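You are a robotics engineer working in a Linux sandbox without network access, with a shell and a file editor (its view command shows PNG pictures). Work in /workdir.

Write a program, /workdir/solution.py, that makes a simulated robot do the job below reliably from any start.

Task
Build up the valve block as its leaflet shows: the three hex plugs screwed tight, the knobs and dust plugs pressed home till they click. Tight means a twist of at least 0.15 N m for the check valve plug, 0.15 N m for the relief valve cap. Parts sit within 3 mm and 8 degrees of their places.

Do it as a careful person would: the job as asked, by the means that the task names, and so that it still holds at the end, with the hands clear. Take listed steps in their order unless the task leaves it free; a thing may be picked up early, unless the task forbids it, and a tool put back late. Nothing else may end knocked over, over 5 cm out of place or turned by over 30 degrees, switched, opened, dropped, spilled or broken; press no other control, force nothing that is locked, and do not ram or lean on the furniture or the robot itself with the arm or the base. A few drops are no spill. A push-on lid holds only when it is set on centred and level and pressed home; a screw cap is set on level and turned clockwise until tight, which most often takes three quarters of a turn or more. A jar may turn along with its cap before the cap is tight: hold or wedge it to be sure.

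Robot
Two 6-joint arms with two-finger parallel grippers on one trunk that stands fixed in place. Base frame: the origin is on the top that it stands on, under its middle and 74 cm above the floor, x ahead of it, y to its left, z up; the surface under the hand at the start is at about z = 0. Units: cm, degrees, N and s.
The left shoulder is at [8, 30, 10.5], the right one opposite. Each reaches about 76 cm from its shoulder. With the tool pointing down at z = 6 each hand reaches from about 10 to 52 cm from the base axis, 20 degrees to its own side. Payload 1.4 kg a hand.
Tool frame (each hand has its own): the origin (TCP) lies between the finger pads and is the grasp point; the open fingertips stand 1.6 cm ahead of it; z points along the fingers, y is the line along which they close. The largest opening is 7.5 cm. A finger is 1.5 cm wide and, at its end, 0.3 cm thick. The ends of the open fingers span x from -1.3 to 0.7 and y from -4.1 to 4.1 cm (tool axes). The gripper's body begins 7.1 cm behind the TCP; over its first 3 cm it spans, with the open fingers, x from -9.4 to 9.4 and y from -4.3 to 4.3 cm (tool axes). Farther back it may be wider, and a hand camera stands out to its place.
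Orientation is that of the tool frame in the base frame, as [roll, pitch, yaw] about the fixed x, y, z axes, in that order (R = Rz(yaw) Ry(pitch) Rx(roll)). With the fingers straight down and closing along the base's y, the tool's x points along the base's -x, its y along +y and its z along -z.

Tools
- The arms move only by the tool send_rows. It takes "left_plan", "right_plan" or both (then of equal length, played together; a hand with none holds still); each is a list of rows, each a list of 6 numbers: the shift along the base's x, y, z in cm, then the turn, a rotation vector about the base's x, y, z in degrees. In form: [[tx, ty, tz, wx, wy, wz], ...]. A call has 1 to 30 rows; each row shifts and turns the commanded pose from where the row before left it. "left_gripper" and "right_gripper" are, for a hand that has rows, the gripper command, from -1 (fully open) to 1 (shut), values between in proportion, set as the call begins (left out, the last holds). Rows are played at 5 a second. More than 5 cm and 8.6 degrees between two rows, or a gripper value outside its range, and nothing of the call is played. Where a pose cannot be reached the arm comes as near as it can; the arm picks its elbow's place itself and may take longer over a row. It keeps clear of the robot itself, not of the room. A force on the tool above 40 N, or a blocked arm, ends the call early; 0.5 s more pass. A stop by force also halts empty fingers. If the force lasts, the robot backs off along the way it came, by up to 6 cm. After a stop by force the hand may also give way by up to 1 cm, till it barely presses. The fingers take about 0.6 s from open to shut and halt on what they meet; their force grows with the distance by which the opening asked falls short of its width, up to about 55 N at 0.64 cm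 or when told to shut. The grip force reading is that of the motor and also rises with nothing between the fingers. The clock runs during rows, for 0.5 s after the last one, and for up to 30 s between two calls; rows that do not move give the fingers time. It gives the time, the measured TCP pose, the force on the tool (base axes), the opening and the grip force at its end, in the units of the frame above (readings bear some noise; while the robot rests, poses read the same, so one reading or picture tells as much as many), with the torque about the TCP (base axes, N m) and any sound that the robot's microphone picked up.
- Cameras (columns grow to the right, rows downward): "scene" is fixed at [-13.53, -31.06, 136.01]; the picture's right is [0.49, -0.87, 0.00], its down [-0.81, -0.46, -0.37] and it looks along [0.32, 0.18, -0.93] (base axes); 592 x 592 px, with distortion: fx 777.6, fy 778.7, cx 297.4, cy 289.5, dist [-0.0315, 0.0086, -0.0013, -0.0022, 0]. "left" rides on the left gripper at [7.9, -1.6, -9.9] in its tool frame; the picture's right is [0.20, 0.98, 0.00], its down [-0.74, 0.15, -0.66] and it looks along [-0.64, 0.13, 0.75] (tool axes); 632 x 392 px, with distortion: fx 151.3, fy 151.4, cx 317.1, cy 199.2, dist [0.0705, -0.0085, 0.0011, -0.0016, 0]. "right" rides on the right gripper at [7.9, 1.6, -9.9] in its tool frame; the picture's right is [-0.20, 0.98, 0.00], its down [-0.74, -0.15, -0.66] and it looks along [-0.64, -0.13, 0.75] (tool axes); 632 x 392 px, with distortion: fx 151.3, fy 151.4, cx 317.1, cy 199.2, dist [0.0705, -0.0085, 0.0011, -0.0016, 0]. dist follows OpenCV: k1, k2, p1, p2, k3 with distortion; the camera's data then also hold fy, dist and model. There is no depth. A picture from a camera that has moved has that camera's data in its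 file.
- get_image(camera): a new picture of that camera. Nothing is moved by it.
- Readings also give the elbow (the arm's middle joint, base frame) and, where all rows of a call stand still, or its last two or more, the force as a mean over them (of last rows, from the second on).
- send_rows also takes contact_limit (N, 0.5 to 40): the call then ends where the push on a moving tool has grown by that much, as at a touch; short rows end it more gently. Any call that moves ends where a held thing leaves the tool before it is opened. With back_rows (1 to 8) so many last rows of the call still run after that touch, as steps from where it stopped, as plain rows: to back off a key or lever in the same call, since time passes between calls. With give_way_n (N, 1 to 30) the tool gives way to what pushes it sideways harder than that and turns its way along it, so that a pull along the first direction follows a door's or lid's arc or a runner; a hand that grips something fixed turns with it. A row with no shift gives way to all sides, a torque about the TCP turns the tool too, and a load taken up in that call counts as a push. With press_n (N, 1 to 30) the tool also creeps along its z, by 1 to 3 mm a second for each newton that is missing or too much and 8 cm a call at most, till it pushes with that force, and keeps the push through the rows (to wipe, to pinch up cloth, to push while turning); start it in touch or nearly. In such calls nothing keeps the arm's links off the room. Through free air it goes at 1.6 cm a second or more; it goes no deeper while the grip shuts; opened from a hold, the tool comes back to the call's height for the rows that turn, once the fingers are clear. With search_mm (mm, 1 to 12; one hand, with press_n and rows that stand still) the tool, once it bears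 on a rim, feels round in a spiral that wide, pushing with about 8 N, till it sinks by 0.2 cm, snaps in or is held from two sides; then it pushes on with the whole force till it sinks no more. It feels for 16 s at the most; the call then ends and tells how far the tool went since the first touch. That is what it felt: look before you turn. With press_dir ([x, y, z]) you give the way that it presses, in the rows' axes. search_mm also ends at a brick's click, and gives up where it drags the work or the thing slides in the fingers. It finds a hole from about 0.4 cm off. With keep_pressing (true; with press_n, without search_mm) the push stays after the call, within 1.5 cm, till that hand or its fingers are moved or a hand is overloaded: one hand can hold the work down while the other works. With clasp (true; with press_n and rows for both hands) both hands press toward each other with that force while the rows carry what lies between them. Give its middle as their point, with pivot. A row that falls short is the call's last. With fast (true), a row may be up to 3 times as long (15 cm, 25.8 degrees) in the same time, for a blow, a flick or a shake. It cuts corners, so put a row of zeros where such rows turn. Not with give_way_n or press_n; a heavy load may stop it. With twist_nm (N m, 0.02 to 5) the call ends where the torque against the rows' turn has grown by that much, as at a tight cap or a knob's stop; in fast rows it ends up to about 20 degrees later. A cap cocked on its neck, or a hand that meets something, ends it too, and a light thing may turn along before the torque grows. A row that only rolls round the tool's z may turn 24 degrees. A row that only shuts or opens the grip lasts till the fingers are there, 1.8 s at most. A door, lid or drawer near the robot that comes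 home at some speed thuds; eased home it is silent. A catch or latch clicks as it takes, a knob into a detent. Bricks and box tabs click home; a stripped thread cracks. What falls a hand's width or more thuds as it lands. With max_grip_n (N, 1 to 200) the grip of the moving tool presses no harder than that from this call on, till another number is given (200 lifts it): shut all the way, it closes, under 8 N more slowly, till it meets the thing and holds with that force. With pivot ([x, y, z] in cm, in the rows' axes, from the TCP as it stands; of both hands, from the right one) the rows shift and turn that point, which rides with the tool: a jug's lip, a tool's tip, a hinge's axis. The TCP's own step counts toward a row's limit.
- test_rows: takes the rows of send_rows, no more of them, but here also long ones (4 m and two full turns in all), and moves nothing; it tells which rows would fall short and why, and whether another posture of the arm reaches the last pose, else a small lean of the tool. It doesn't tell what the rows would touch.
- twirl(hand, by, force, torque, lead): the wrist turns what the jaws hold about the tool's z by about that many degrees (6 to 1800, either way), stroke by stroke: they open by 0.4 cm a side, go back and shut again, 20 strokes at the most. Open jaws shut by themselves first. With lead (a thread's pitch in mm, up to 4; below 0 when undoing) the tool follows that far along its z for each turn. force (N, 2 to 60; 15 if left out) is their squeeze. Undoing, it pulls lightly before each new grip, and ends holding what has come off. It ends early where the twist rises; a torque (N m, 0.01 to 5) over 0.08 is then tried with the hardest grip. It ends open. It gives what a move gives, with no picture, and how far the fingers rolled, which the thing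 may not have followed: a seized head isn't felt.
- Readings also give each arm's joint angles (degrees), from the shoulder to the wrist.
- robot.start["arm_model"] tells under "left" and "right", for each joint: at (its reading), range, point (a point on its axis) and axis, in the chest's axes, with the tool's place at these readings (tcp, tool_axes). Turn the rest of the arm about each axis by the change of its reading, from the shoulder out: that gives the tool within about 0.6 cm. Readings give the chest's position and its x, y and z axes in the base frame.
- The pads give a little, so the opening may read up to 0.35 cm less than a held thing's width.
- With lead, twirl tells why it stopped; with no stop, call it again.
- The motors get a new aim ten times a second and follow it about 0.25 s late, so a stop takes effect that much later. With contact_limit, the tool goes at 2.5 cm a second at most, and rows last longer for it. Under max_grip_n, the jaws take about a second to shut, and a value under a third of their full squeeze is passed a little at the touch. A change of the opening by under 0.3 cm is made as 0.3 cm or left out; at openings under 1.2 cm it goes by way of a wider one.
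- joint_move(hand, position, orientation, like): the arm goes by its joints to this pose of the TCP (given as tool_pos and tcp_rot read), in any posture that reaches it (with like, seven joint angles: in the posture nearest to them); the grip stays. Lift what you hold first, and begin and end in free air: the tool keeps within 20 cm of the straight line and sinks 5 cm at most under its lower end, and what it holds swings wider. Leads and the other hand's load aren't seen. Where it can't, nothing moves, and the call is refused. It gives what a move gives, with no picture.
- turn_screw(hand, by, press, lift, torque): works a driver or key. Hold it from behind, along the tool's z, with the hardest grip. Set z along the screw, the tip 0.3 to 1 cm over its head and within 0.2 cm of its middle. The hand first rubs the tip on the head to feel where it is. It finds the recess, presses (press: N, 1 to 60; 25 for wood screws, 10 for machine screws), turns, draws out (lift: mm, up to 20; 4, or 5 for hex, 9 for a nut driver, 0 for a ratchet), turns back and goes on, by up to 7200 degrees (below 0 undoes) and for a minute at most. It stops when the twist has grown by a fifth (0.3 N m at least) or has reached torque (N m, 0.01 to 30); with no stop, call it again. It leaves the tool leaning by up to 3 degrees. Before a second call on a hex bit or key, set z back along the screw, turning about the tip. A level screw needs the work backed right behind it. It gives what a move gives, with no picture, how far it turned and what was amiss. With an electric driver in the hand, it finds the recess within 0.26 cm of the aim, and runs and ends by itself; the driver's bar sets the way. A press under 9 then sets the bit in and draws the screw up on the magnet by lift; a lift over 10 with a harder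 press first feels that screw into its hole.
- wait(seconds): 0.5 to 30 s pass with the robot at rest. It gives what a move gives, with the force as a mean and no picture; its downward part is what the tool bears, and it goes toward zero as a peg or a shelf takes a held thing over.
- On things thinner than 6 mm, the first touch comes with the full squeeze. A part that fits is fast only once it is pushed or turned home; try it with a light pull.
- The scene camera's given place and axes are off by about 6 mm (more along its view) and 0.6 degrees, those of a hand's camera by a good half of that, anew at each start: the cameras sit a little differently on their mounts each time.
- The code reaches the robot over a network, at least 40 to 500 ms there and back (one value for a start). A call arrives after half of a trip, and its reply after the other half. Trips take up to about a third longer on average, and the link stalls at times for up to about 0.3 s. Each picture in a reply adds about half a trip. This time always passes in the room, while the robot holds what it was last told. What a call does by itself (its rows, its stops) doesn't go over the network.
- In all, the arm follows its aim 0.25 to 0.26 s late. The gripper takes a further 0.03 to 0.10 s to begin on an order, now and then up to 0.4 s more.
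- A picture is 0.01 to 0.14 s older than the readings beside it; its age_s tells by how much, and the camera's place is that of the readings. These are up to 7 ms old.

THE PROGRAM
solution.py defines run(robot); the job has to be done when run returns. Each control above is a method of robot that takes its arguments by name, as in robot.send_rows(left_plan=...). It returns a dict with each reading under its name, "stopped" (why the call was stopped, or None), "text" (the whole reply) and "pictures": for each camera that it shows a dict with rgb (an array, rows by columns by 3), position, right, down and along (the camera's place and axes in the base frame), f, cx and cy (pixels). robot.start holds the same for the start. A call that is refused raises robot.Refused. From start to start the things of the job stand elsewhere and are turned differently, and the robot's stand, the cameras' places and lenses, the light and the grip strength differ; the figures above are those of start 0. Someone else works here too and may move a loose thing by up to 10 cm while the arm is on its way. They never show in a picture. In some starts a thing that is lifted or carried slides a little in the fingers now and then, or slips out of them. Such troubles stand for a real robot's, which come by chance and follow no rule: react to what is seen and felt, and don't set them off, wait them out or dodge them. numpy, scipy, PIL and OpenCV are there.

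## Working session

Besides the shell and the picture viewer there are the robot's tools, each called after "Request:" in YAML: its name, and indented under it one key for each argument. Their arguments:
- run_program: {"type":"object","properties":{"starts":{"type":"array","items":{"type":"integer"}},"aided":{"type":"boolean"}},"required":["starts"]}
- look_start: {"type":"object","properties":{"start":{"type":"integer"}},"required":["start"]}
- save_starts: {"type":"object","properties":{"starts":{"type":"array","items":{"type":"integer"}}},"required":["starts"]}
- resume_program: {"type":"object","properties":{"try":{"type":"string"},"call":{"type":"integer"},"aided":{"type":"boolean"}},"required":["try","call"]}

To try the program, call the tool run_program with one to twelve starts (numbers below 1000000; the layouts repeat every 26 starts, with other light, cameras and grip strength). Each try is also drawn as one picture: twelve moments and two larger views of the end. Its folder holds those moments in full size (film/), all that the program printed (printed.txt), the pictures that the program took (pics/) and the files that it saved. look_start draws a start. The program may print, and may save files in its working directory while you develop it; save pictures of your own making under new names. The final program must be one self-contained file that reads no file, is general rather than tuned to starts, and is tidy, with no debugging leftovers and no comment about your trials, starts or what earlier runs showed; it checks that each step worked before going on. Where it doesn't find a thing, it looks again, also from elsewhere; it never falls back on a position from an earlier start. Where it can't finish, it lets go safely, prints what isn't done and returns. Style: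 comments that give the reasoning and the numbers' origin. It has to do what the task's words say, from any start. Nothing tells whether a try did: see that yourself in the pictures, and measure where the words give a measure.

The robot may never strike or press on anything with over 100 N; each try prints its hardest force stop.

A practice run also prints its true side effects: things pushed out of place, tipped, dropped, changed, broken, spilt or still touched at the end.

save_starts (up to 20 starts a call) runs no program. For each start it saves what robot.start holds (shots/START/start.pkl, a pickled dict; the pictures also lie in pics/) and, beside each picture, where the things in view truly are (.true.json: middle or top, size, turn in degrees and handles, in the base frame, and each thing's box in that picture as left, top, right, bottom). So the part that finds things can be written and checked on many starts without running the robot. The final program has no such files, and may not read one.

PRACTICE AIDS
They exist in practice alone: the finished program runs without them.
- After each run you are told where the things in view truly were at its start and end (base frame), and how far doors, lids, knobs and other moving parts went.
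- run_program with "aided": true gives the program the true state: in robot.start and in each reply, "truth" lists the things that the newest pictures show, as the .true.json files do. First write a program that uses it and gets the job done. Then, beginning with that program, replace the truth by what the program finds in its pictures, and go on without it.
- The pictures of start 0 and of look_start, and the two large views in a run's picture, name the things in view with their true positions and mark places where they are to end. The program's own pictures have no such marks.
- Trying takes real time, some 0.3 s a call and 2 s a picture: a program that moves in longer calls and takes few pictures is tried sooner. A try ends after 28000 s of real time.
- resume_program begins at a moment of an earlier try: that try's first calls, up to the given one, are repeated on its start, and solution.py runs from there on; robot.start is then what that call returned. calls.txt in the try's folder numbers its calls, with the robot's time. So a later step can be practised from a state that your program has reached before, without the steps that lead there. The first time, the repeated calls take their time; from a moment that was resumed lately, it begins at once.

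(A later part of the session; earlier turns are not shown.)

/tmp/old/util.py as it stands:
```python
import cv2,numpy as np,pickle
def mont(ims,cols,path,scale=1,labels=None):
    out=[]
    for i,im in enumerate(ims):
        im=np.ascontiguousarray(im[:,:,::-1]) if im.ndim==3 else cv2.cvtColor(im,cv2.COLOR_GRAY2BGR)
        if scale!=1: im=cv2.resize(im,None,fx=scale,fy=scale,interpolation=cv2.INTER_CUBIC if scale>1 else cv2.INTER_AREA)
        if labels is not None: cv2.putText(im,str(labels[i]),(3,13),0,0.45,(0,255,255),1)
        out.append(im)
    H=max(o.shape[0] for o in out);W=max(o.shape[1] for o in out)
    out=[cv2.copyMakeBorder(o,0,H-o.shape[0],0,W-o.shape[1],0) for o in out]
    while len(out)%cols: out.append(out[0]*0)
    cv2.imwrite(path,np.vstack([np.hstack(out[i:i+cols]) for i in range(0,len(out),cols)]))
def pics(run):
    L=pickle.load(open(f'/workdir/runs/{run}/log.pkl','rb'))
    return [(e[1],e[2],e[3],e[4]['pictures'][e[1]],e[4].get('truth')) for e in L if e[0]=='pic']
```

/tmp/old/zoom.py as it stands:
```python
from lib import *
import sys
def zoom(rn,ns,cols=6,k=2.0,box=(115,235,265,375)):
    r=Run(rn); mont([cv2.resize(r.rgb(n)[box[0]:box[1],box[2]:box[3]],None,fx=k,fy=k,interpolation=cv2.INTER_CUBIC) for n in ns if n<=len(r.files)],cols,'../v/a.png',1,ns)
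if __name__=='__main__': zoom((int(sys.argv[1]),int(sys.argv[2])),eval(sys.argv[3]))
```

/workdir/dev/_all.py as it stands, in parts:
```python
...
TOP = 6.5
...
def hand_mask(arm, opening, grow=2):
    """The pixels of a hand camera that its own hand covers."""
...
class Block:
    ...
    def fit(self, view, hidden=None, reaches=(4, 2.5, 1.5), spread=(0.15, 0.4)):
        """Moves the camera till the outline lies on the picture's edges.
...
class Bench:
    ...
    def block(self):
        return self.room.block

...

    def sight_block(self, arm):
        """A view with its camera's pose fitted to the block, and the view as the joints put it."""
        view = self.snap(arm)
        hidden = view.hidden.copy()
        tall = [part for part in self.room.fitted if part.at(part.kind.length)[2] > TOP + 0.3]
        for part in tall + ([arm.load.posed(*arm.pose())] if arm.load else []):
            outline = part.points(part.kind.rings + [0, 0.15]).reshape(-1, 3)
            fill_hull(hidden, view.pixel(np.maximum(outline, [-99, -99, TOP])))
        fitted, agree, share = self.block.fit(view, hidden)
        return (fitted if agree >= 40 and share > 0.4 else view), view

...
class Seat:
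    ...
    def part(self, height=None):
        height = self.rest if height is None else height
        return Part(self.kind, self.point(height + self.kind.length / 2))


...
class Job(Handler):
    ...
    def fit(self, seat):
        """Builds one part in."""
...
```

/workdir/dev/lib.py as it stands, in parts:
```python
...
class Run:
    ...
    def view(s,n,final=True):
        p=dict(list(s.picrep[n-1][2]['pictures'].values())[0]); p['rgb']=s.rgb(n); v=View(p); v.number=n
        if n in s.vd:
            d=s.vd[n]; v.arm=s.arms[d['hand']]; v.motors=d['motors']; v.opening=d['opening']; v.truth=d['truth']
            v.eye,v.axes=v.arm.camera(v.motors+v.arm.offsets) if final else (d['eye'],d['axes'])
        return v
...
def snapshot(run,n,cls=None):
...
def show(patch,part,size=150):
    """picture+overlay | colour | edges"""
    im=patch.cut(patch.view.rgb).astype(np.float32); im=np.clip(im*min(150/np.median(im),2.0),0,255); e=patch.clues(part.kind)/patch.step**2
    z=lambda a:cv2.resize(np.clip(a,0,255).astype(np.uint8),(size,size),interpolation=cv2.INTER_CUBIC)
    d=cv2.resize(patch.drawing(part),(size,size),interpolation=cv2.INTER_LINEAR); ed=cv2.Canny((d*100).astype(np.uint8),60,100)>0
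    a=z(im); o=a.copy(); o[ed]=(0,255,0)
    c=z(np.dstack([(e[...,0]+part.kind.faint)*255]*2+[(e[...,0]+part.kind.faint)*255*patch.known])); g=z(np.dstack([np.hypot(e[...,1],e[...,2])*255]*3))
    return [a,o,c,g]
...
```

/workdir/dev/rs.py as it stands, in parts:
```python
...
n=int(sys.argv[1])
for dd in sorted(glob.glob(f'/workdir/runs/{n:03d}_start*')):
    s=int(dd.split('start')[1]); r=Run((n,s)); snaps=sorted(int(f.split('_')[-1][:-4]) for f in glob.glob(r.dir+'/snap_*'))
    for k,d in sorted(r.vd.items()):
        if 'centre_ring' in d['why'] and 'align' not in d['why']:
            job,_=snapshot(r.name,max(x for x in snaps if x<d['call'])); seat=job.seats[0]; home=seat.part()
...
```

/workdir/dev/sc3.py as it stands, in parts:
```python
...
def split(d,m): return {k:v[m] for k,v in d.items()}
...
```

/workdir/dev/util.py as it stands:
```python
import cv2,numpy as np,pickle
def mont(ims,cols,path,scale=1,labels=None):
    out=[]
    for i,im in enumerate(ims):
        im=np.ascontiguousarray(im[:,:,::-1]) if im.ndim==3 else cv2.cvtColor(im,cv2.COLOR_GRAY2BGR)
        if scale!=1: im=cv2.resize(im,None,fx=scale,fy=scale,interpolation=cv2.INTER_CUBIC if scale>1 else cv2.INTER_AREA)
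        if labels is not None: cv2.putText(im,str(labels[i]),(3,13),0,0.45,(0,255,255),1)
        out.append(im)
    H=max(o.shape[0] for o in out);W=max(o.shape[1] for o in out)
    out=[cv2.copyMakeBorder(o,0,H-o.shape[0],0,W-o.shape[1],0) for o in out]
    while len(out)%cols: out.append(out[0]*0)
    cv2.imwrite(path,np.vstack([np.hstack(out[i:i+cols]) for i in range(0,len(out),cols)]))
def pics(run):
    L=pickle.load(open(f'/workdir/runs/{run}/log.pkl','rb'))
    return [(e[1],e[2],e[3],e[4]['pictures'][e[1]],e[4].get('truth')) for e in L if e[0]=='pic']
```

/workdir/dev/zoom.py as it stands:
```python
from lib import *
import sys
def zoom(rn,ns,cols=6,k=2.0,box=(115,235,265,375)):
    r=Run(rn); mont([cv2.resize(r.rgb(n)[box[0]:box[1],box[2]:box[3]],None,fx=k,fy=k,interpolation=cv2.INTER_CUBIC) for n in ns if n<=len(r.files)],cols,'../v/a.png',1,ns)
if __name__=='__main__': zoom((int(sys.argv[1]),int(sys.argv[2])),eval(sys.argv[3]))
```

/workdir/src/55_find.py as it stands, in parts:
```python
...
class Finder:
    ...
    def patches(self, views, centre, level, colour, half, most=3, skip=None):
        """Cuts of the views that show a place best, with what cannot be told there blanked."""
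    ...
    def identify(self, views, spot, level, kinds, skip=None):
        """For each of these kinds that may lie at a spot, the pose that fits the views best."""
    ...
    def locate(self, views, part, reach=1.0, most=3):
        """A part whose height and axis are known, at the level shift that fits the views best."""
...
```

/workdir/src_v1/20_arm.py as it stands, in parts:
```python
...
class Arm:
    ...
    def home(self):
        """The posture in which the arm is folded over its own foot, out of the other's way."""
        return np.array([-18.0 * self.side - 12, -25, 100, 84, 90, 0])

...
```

```bash
cd /workdir/dev && export OMP_NUM_THREADS=1 && sed -i "s/'centre_ring' in d\['why'\] and 'align' not in d\['why'\]/'centre_ring' in d.get('why',()) and 'align' not in d['why']/" rs.py && python rs.py 31
```

```text
130 65 rel m 0.72 away 0.15 side -0.41 |0.43| steep 42 truth away -0.22 side -0.28 z 0.12 10
130 67 rel m 0.67 away -0.15 side -0.10 |0.18| steep 29 truth away -0.50 side 0.11 z 0.12 10
130 72 che m 0.62 away -0.01 side 0.03 |0.03| steep 34 truth away -0.10 side -0.11 z -0.08 1
130 77 che m 0.54 away 0.07 side -0.01 |0.07| steep 42 truth away -0.24 side 0.05 z -0.08 3
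133 69 rel m 0.41 away 1.29 side -0.95 |1.60| steep 44 truth away 0.93 side -0.83 z 0.32 0
133 71 rel m 0.55 away -0.20 side 0.42 |0.47| steep 31 truth away -0.45 side 0.68 z 0.22 17
133 73 rel m 0.81 away -0.04 side -0.02 |0.04| steep 30 truth away -0.06 side 0.17 z 0.02 5
133 78 che m 0.57 away 0.37 side 0.28 |0.46| steep 41 truth away 0.09 side 0.31 z 0.12 12
133 80 che m 0.68 away 0.01 side 0.04 |0.04| steep 29 truth away -0.19 side -0.13 z 0.02 5
133 85 che m 0.60 away 0.15 side -0.04 |0.15| steep 43 truth away -0.04 side 0.05 z 0.02 3
134 65 rel m 0.59 away 0.88 side -0.23 |0.91| steep 35 truth away 0.62 side -0.27 z 0.22 20
134 67 rel m 0.84 away 0.07 side -0.07 |0.10| steep 29 truth away -0.15 side 0.11 z 0.02 5
134 74 che m 0.57 away 0.51 side -0.20 |0.55| steep 42 truth away 0.19 side -0.32 z 0.12 15
134 76 che m 0.79 away 0.07 side -0.04 |0.08| steep 30 truth away -0.19 side 0.11 z 0.02 5
134 81 che m 0.62 away 1.24 side -0.90 |1.54| steep 43 truth away 0.78 side -1.07 z 0.32 0
134 83 che m 0.68 away 0.05 side -0.06 |0.08| steep 29 truth away -0.19 side -0.32 z 0.02 6
143 63 rel m 0.82 away 0.08 side -0.00 |0.08| steep 36 truth away -0.17 side 0.21 z -0.08 1
143 70 che m 0.63 away 0.02 side 0.04 |0.04| steep 36 truth away -0.03 side -0.14 z -0.08 2
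143 75 che m 0.57 away 0.11 side -0.06 |0.12| steep 42 truth away -0.32 side -0.24 z 0.02 6
145 76 rel m 0.76 away 0.03 side 0.01 |0.03| steep 43 truth away -0.08 side 0.09 z -0.08 0
145 81 che m 0.69 away 0.10 side -0.03 |0.11| steep 36 truth away -0.08 side -0.18 z 0.12 3
145 86 che m 0.70 away 0.08 side 0.03 |0.08| steep 42 truth away -0.09 side 0.19 z 0.02 5
149 66 rel m 0.66 away 0.46 side -0.18 |0.50| steep 43 truth away 0.06 side -0.12 z 0.12 11
149 68 rel m 0.85 away 0.11 side 0.00 |0.11| steep 29 truth away -0.05 side 0.29 z 0.02 5
149 74 che m 0.33 away 0.03 side -0.08 |0.09| steep 44 truth away -0.25 side -0.20 z -0.08 0
149 79 che m 0.55 away 0.06 side -0.03 |0.07| steep 43 truth away -0.30 side 0.04 z -0.08 3
152 70 rel m 0.76 away 0.12 side -0.05 |0.13| steep 44 truth away -0.12 side -0.00 z 0.02 4
152 75 che m 0.71 away 0.17 side -0.01 |0.17| steep 35 truth away 0.04 side -0.12 z 0.02 6
152 80 che m 0.53 away -0.06 side -0.16 |0.17| steep 43 truth away -0.25 side -0.19 z 0.12 9
```

```bash
cd /workdir && for s in 133 134 149 130; do grep -E "o-ring" runs/031_start$s/notes.txt | grep -E "hover|in_hand" | sed -E 's/ +/ /g' | cut -c1-200 ; done; grep -A12 "FIT \[relief valve o-ring" runs/031_start133/notes.txt | sed -E 's/ +/ /g'| cut -c1-170 | tail -6
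```

```text
[268 p67 506s] in_hand right pic67 -> <relief valve o-ring [ 0.02 -1.25 2.05] t155 g2.5 m0.54> | shift [-0.03 0.08 -0.04]
[271 p68 512s] hover right [relief valve o-ring +0.0] -> | pic68 w 0.47 truth-belief(tool) [-0.15 0.02 0.24] tilt 1 again [-0.03 0. -0. ] m0.38 local [-0.11 0.09 0.04]
[309 p76 577s] in_hand left pic76 -> <check valve o-ring [0.12 0.97 2.01] t155 g1.6 m0.40> | shift [ 0.03 -0.16 -0.08]
[312 p77 583s] hover left [check valve o-ring +6.6] -> | pic77 w 0.51 truth-belief(tool) [-0.1 0.08 0.15] tilt 1 again [-0.08 -0.03 -0.01] m0.42 local [-0.01 -0.17 -0.04]
[351 p83 644s] in_hand right pic83 -> <check valve o-ring [-0.1 -1.13 2. ] t155 g1.2 m0.32> | shift [-0.14 0.05 -0.02]
[354 p84 650s] hover right [check valve o-ring -6.6] -> | pic84 w 0.51 truth-belief(tool) [0.03 0.07 0.1 ] tilt 1 again [-0.02 0.03 -0.02] m0.46 local [-0.14 0.11 -0.07]
[250 p63 414s] in_hand right pic63 -> <relief valve o-ring [0. 1.27 1.96] t155 g3.3 m0.60> | shift [ 0.02 -0.11 -0.05]
[254 p64 419s] hover right [relief valve o-ring +0.0] -> | pic64 w 0.48 truth-belief(tool) [ 0.03 -0.14 0.18] tilt 5 again [ 0.06 -0.06 -0.03] m0.64 local [-0.02 -0.03 -0.03]
[309 p72 503s] in_hand right pic72 -> <check valve o-ring [ 0.11 -1.01 1.66] t155 g1.6 m0.45> | shift [ 0.29 0.26 -0.12]
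[313 p73 507s] hover right [check valve o-ring +6.6] -> | pic73 w 0.49 truth-belief(tool) [ 0.05 -0. 0.45] tilt 3 again [ 0.11 0.2 -0.09] m0.42 local [-0.1 0.1 -0.06]
[344 p79 554s] in_hand right pic79 -> <check valve o-ring [ 0.08 -1.02 1.78] t155 g1.5 m0.40> | shift [ 0.11 0.26 -0.12]
[347 p80 559s] hover right [check valve o-ring -6.6] -> | pic80 w 0.49 truth-belief(tool) [ 0.03 -0.19 0.47] tilt 4 again [-0. 0.05 -0.03] m0.40 local [ 0.05 0.13 -0.05]
[248 p64 456s] in_hand right pic64 -> <relief valve o-ring [-0. -1.31 2.02] t155 g1.8 m0.40> | shift [-0.08 0.05 -0.02]
[251 p65 462s] hover right [relief valve o-ring +0.0] -> | pic65 w 0.45 truth-belief(tool) [0.11 0.16 0.22] tilt 2 again [ 0.02 0.05 -0.02] m0.52 local [-0.06 0.04 -0.12]
[285 p72 519s] in_hand left pic72 -> <check valve o-ring [-0.08 1.07 2.01] t155 g1.4 m0.37> | shift [-0.18 -0.16 -0.07]
[288 p73 525s] hover left [check valve o-ring +6.6] -> | pic73 w 0.49 truth-belief(tool) [ 0.08 -0.17 0.15] tilt 1 again [ 0.19 -0.17 -0.08] m0.45 local [-0. -0.18 -0.1 ]
[313 p77 564s] in_hand right pic77 -> <check valve o-ring [-0.1 -1.13 2.07] t155 g1.2 m0.32> | shift [-0.12 -0. -0. ]
[316 p78 570s] hover right [check valve o-ring -6.6] -> | pic78 w 0.53 truth-belief(tool) [0.22 0.12 0.12] tilt 1 again [ 0.16 0.15 -0.07] m0.43 local [-0.06 0.04 -0.1 ]
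[227 p63 403s] in_hand right pic63 -> <relief valve o-ring [-0.06 -1.32 2.08] t155 g2.1 m0.45> | shift [ 0. 0.04 -0.02]
[230 p64 409s] hover right [relief valve o-ring +0.0] -> | pic64 w 0.46 truth-belief(tool) [0.01 0.22 0.12] tilt 1 again [ 0.01 0.03 -0.01] m0.55 local [-0.08 -0.05 -0.14]
[262 p70 453s] in_hand left pic70 -> <check valve o-ring [-0.05 -1.07 2.04] t155 g2.4 m0.50> | shift [-0.01 0.1 -0.05]
[265 p71 458s] hover left [check valve o-ring +6.6] -> | pic71 w 0.48 truth-belief(tool) [ 0.22 -0.07 0.07] tilt 2 again [-0.04 -0.01 0. ] m0.48 local [ 0.12 0.09 -0.02]
[287 p75 486s] in_hand right pic75 -> <check valve o-ring [-0.11 -1.15 2.01] t155 g1.8 m0.48> | shift [-0.09 0.03 -0.01]
[290 p76 491s] hover right [check valve o-ring -6.6] -> | pic76 w 0.51 truth-belief(tool) [ 0.03 0.15 -0.04] tilt 6 again [ 0.01 0.03 -0.01] m0.51 local [-0.08 0.02 -0.07]
[271 p68 512s] hover right [relief valve o-ring +0.0] -> | pic68 w 0.47 truth-belief(tool) [-0.15 0.02 0.24] tilt 1 again [-0.03 0. -0. ] m0.38 local [-0.11 0.09 0.04]
[274 p68 516s] height 0.29 [23.65 -0.29 6.79] [-1.1, 2.1, 4.4] 
[274 p68 516s] lower right [relief valve o-ring +0.0] -> None | 
[277 p69 520s] look <relief valve o-ring [24.97 -0.32 6.28] t0 g0.9 m0.14> shift [ 1.3 -0.09 0. ] truth-belief [ 0.03 -0.08 0.32] tilt 0
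[277 p69 520s] look <relief valve o-ring [25.43 -0.25 6.28] t0 g3.1 m0.48> shift [0.47 0.07 0. ] truth-belief [-0.43 -0.15 0.32] tilt 0
[278 p69 523s] over [23.67 -0.23 8.3 ] 7.5 -> right | 
```

```bash
cd /workdir/dev && export OMP_NUM_THREADS=1 && cat calls.py | head -20; python calls.py 31 133 272 277; python calls.py 31 134 348 353; python calls.py 31 145 310 316; python zoom.py 31 133 "[68,69]"
```

```text
from lib import *
import sys
def calls(rn,a,b):
    r=Run(rn)
    for i in range(a-1,b):
        n,k,q=r.log[i]
        if n!='send_rows': print(i+1,n); continue
        h='left' if 'left_plan' in k else 'right'; rows=np.array(k[h+'_plan'])
        print(i+1,h[0],len(rows),'sum',rows.sum(0).round(1),{x.replace(h+'_',''):round(y,2) for x,y in k.items() if 'plan' not in x},'pos',np.array(q[h+'_tool_pos']),'rot',np.round(q[h+'_tcp_rot']),'F',np.round(q[h+'_wrist_force']),'w',q[h+'_width'],(q['stopped'] or '')[:20],q.get('heard') or '')
if __name__=='__main__': calls((int(sys.argv[1]),int(sys.argv[2])),int(sys.argv[3]),int(sys.argv[4]))
272 r 3 sum [-0.3  0.  -0.8  0.3  1.9 -0. ] {} pos [20.71  1.16  8.54] rot [-157.    3. -100.] F [-1. -1.  1.] w 0.47  
273 r 4 sum [-0.1  0.1 -0.2 -0.2 -0.8  0.5] {} pos [20.6   1.25  8.27] rot [-157.    3. -100.] F [-1.  0.  0.] w 0.47  
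274 r 4 sum [-0.1  0.   0.1  1.4 -0.3 -0.8] {} pos [20.62  1.15  8.06] rot [-157.    3. -100.] F [-1.  2.  4.] w 0.47  
275 r 4 sum [0. 0. 0. 0. 0. 0.] {'max_grip_n': 200, 'gripper': 0.69} pos [20.92  1.14  8.12] rot [-156.    3. -100.] F [1. 1. 2.] w 1.17  
276 r 6 sum [-1.2  0.5  3.6  1.6 -1.  -0.1] {} pos [19.66  1.1  10.19] rot [-156.    2. -100.] F [ 0. -0. -1.] w 1.17  
277 get_image
348 r 3 sum [ 0.1 -0.2 -0.4 -0.2 -0.3 -0.1] {} pos [ 23.58 -35.24   8.4 ] rot [-156.    0.  179.] F [2. 1. 2.] w 0.49  
349 r 4 sum [-0.   0.6 -0.6  1.9 -0.4 -1.3] {} pos [ 23.42 -35.21   7.97] rot [-157.   -0.  179.] F [-0.  0.  1.] w 0.49  
350 r 4 sum [ 0.5 -0.1  0.6 -0.9 -2.   1.2] {} pos [ 23.64 -35.12   7.95] rot [-157.    0.  179.] F [ 1.  0. -0.] w 0.49  
351 r 4 sum [-0.4  0.1 -0.9  0.9  1.9 -1.4] {} pos [ 23.56 -35.19   7.86] rot [-157.    0.  178.] F [0. 0. 2.] w 0.49  
352 r 4 sum [0. 0. 0. 0. 0. 0.] {'max_grip_n': 200, 'gripper': 0.68} pos [ 23.55 -35.45   7.93] rot [-156.    0.  178.] F [-0. -2.  4.] w 1.17  
353 r 6 sum [ 0.2  1.2  3.6 -0.5 -2.6  0.9] {} pos [ 23.28 -34.21  10.22] rot [-156.    1.  179.] F [ 0. -2. -2.] w 1.19  
310 r 5 sum [-0.2  0.6 -1.6  2.1  0.8 -0. ] {} pos [ 33.48 -40.46   4.5 ] rot [-154.   -1. -140.] F [0. 0. 1.] w 1.78  
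311 r 7 sum [0. 0. 0. 0. 0. 0.] {'max_grip_n': 14, 'gripper': 1.0} pos [ 33.49 -40.47   4.48] rot [-154.   -1. -140.] F [-1.  0.  3.] w 0.39  
312 r 7 sum [ 0.5 -0.6  4.  -2.3 -1.5  0.6] {} pos [ 33.41 -40.58   6.66] rot [-154.   -1. -139.] F [-1. -0. -2.] w 0.39  
313 get_image
314 r 16 sum [-11.8  32.2   2.9  -0.5  -0.3  30.5] {} pos [21.84 -8.86 10.29] rot [-153.    0. -109.] F [ 0. -3. -1.] w 0.39  
315 r 5 sum [-0.1 -0.4 -1.7 -0.4  2.1  0.2] {} pos [21.97 -8.88  9.73] rot [-153.    0. -109.] F [-1.  0.  1.] w 0.39  
316 get_image
```

View /workdir/v/a.png

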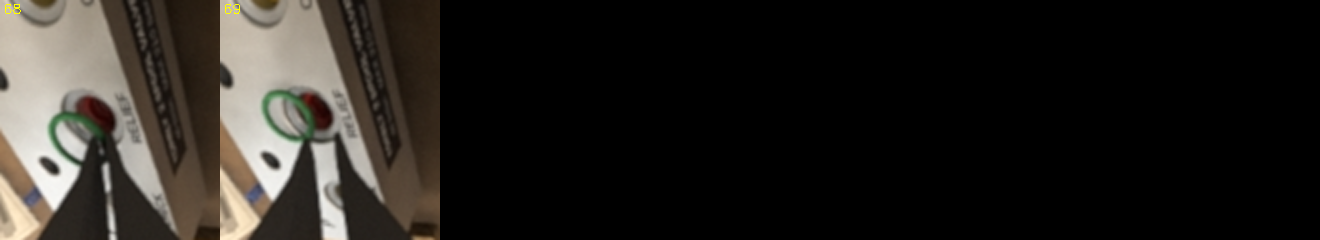

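```bash
cd /workdir/dev && export OMP_NUM_THREADS=1 && cat > st.py <<'E'
from lib import *
import sys,re,collections
n=int(sys.argv[1]); D=collections.defaultdict(list); ims=[]; lab=[]
for dd in sorted(glob.glob(f'/workdir/runs/{n:03d}_start*')):
    s=int(dd.split('start')[1]); r=Run((n,s)); snaps=sorted(int(f.split('_')[-1][:-4]) for f in glob.glob(r.dir+'/snap_*'))
    for k,d in sorted(r.vd.items()):
        if d.get('why',[])[-2:]==['fit','sight_block']:
            job,_=snapshot(r.name,max(x for x in snaps if x<d['call'])); seat=job.seats[0]; home=seat.part(max(seat.rest,seat.aim))
            v=r.view(k,False); v.arm=[a for a in job.arms if a.hand==v.arm.hand][0]; v.hidden=hand_mask(v.arm,v.opening); v.bulk=((),())
            f=job.block.fit(v,v.hidden)[0]; job.room.parts=[]
            p=job.finder.locate([f],home,0.6); q=job.finder.identify([f],home.centre,TOP,[seat.kind])
            D[seat.kind.name].append('%.2f/%.2f'%(p.match,q[seat.kind].match if q else 0))
            if s in(133,143) and len(ims)<48 and (len(D[seat.kind.name])%2==0 or seat.kind.count==1):
                pa=job.finder.patches([f],home.centre,TOP,seat.kind.colour,2.5); 
                if pa: ims+=show(pa[0],p,120)[1:3]; lab+=['%.2f'%p.match,'']
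for k,v in D.items(): print(k,' '.join(v))
mont(ims,8,'/workdir/v/a.png',1,lab)
E
python st.py 31
```

```text
relief poppet -0.17/0.00 -0.07/0.00 -0.14/0.00 -0.19/0.00 0.34/0.22 -0.06/0.00 0.09/0.00 -0.13/0.00 0.12/0.00
steel ball 0.22/0.00 0.21/0.28 0.24/0.00 0.22/0.22 0.16/0.00 0.18/0.30 0.21/0.00 0.25/0.28 0.18/0.29 0.21/0.28 0.22/0.29 0.22/0.24 0.27/0.28 0.17/0.31 0.24/0.27 0.22/0.28 0.19/0.30 0.17/0.30
relief spring 0.21/0.00 0.05/0.00 0.17/0.00 0.11/0.00 0.12/0.21 0.13/0.00 0.18/0.00 0.09/0.00 0.19/0.00
check spring 0.19/0.00 0.20/0.00 0.18/0.00 0.24/0.00 0.49/0.38 0.17/0.00 0.18/0.00 0.25/0.00 0.14/0.00 0.24/0.00 0.24/0.00 0.14/0.00 0.20/0.00 0.24/0.00 0.16/0.00 0.22/0.00 0.13/0.00 0.32/0.26
relief valve cap 0.72/0.46 0.68/0.46 0.72/0.47 0.69/0.47 0.72/0.44 0.70/0.45 0.72/0.49
check valve plug 0.66/0.44 0.71/0.62 0.65/0.70 0.72/0.67 0.38/0.24 0.15/0.00 0.81/0.69 0.69/0.49 0.53/0.39 0.60/0.57 0.56/0.42 0.72/0.69 0.67/0.67 0.74/0.66
return spring 0.13/0.00 0.20/0.00 0.04/0.00 0.33/0.27 -0.30/0.00 -0.09/0.00 0.17/0.00 0.03/0.00 0.06/0.00 0.10/0.00 -0.01/0.00 0.13/0.00 0.37/0.31 0.16/0.00
valve spool 0.26/0.41 0.13/0.29 0.17/0.32 0.23/0.39 0.13/0.24 0.24/0.42 0.16/0.38 0.25/0.37 0.24/0.37
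spool knob 0.61/0.94 0.64/0.54 0.69/1.08 0.60/0.87 0.54/0.93 0.55/1.01 0.59/1.00 0.67/1.08
red dust plug 0.59/0.67 0.64/0.75 0.65/0.72 0.77/0.85
blue dust plug 0.64/0.69 0.68/0.75 0.67/0.74 0.71/0.79
```

View /workdir/v/a.png

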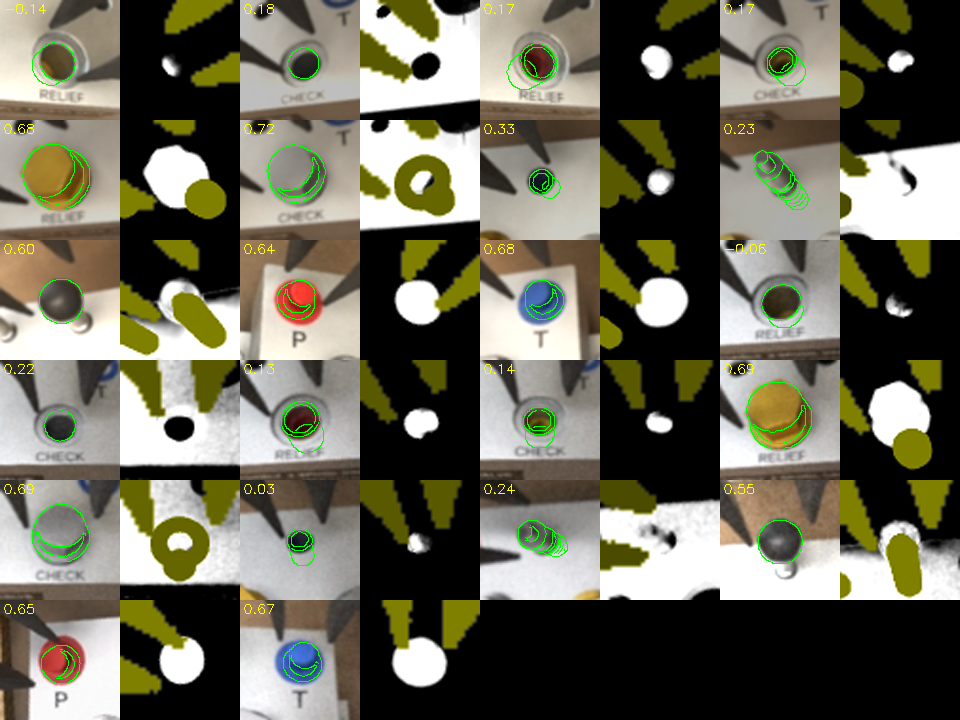

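```bash
cd /workdir/dev && export OMP_NUM_THREADS=1 && sed -n 1,40p ../src/30_block.py && grep -n "def \|^class " ../src/30_block.py
```

```text
# ---------------------------------------------------------------------------------------------
# The block, and the calibration of the hands against it
# ---------------------------------------------------------------------------------------------

# The block's frame: origin in the middle of its top, y along its length toward the red port.
# All sizes were measured in the hand cameras' pictures.
TOP = 6.5
BLOCK_HALF = np.array([5.19, 11.79])
CHECK_BORES = [np.array([-2.4, y, 0.0]) for y in (6.6, -6.6)]
RELIEF_BORE = np.array([-2.4, 0.0, 0.0])
SPOOL_BORES = [np.array([2.7, y, 0.0]) for y in (3.3, -3.3)]
PORTS = {"red": np.array([2.7, 9.5, 0.0]), "blue": np.array([2.7, -9.5, 0.0])}
SEAT = 0.52  # depth of the O-ring seats round the three valve bores
# Weights of red, green and blue. Metal and the fingers stand out from the brown bench by hue.
CHANNELS = dict(light=np.ones(3) / 3, dark=-np.ones(3) / 3, red=[1, -1, 0], blue=[-1, 0, 1],
                metal=[-7 / 6, 1 / 3, 11 / 6], finger=[-5 / 6, -1 / 3, 1 / 6], wood=[1, 1, -1.5])


def channel(view, name):
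    """The picture as one number a pixel, which is high on what the name says."""
    if name not in view.cache:
        view.cache[name] = view.rgb @ np.float32(CHANNELS[name])
    return view.cache[name]


class Outline:
    """Points on a thing's edges, with each edge's direction, its outside and its channel."""

    def __init__(self):
        self.points, self.along, self.outward = (np.zeros((0, 3)) for _ in range(3))
        self.channels = np.zeros(0, str)

    def add(self, points, along, outward, name):
        self.points = np.vstack([self.points, points])
        self.along = np.vstack([self.along, np.broadcast_to(along, points.shape)])
        self.outward = np.vstack([self.outward, np.broadcast_to(outward, points.shape)])
        self.channels = np.r_[self.channels, [name] * len(points)]

    def posed(self, origin, axes):
        other = copy.copy(self)
19:def channel(view, name):
26:class Outline:
29:    def __init__(self):
33:    def add(self, points, along, outward, name):
39:    def posed(self, origin, axes):
45:    def search(self, view, reach):
72:def block_outline():
91:def finger_outline(opening):
93:    def front_edge(z, sign):
96:    def back_edge(z, sign):
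114:def fill_hull(mask, pixels):
119:def hand_mask(arm, opening, grow=2):
133:def lookup(mask, pixels):
139:class Block:
144:    def __init__(self, x, y, heading):
147:    def place(self, x, y, heading):
152:    def point(self, local):
155:    def local(self, point):
158:    def in_sight(self, view, hidden=None):
168:    def fit(self, view, hidden=None, reaches=(4, 2.5, 1.5), spread=(0.15, 0.4)):
184:            def misfit(trial):
196:def blobs(mask, least):
201:def spot_block(view, hidden=None):
227:def fit_mount(arm, views):
235:    def contrast(mount):
253:        def misfit(trial):
263:def calibrate(arms, block, sightings):
277:    def adopt(trial):
282:    def misfit(trial):
```

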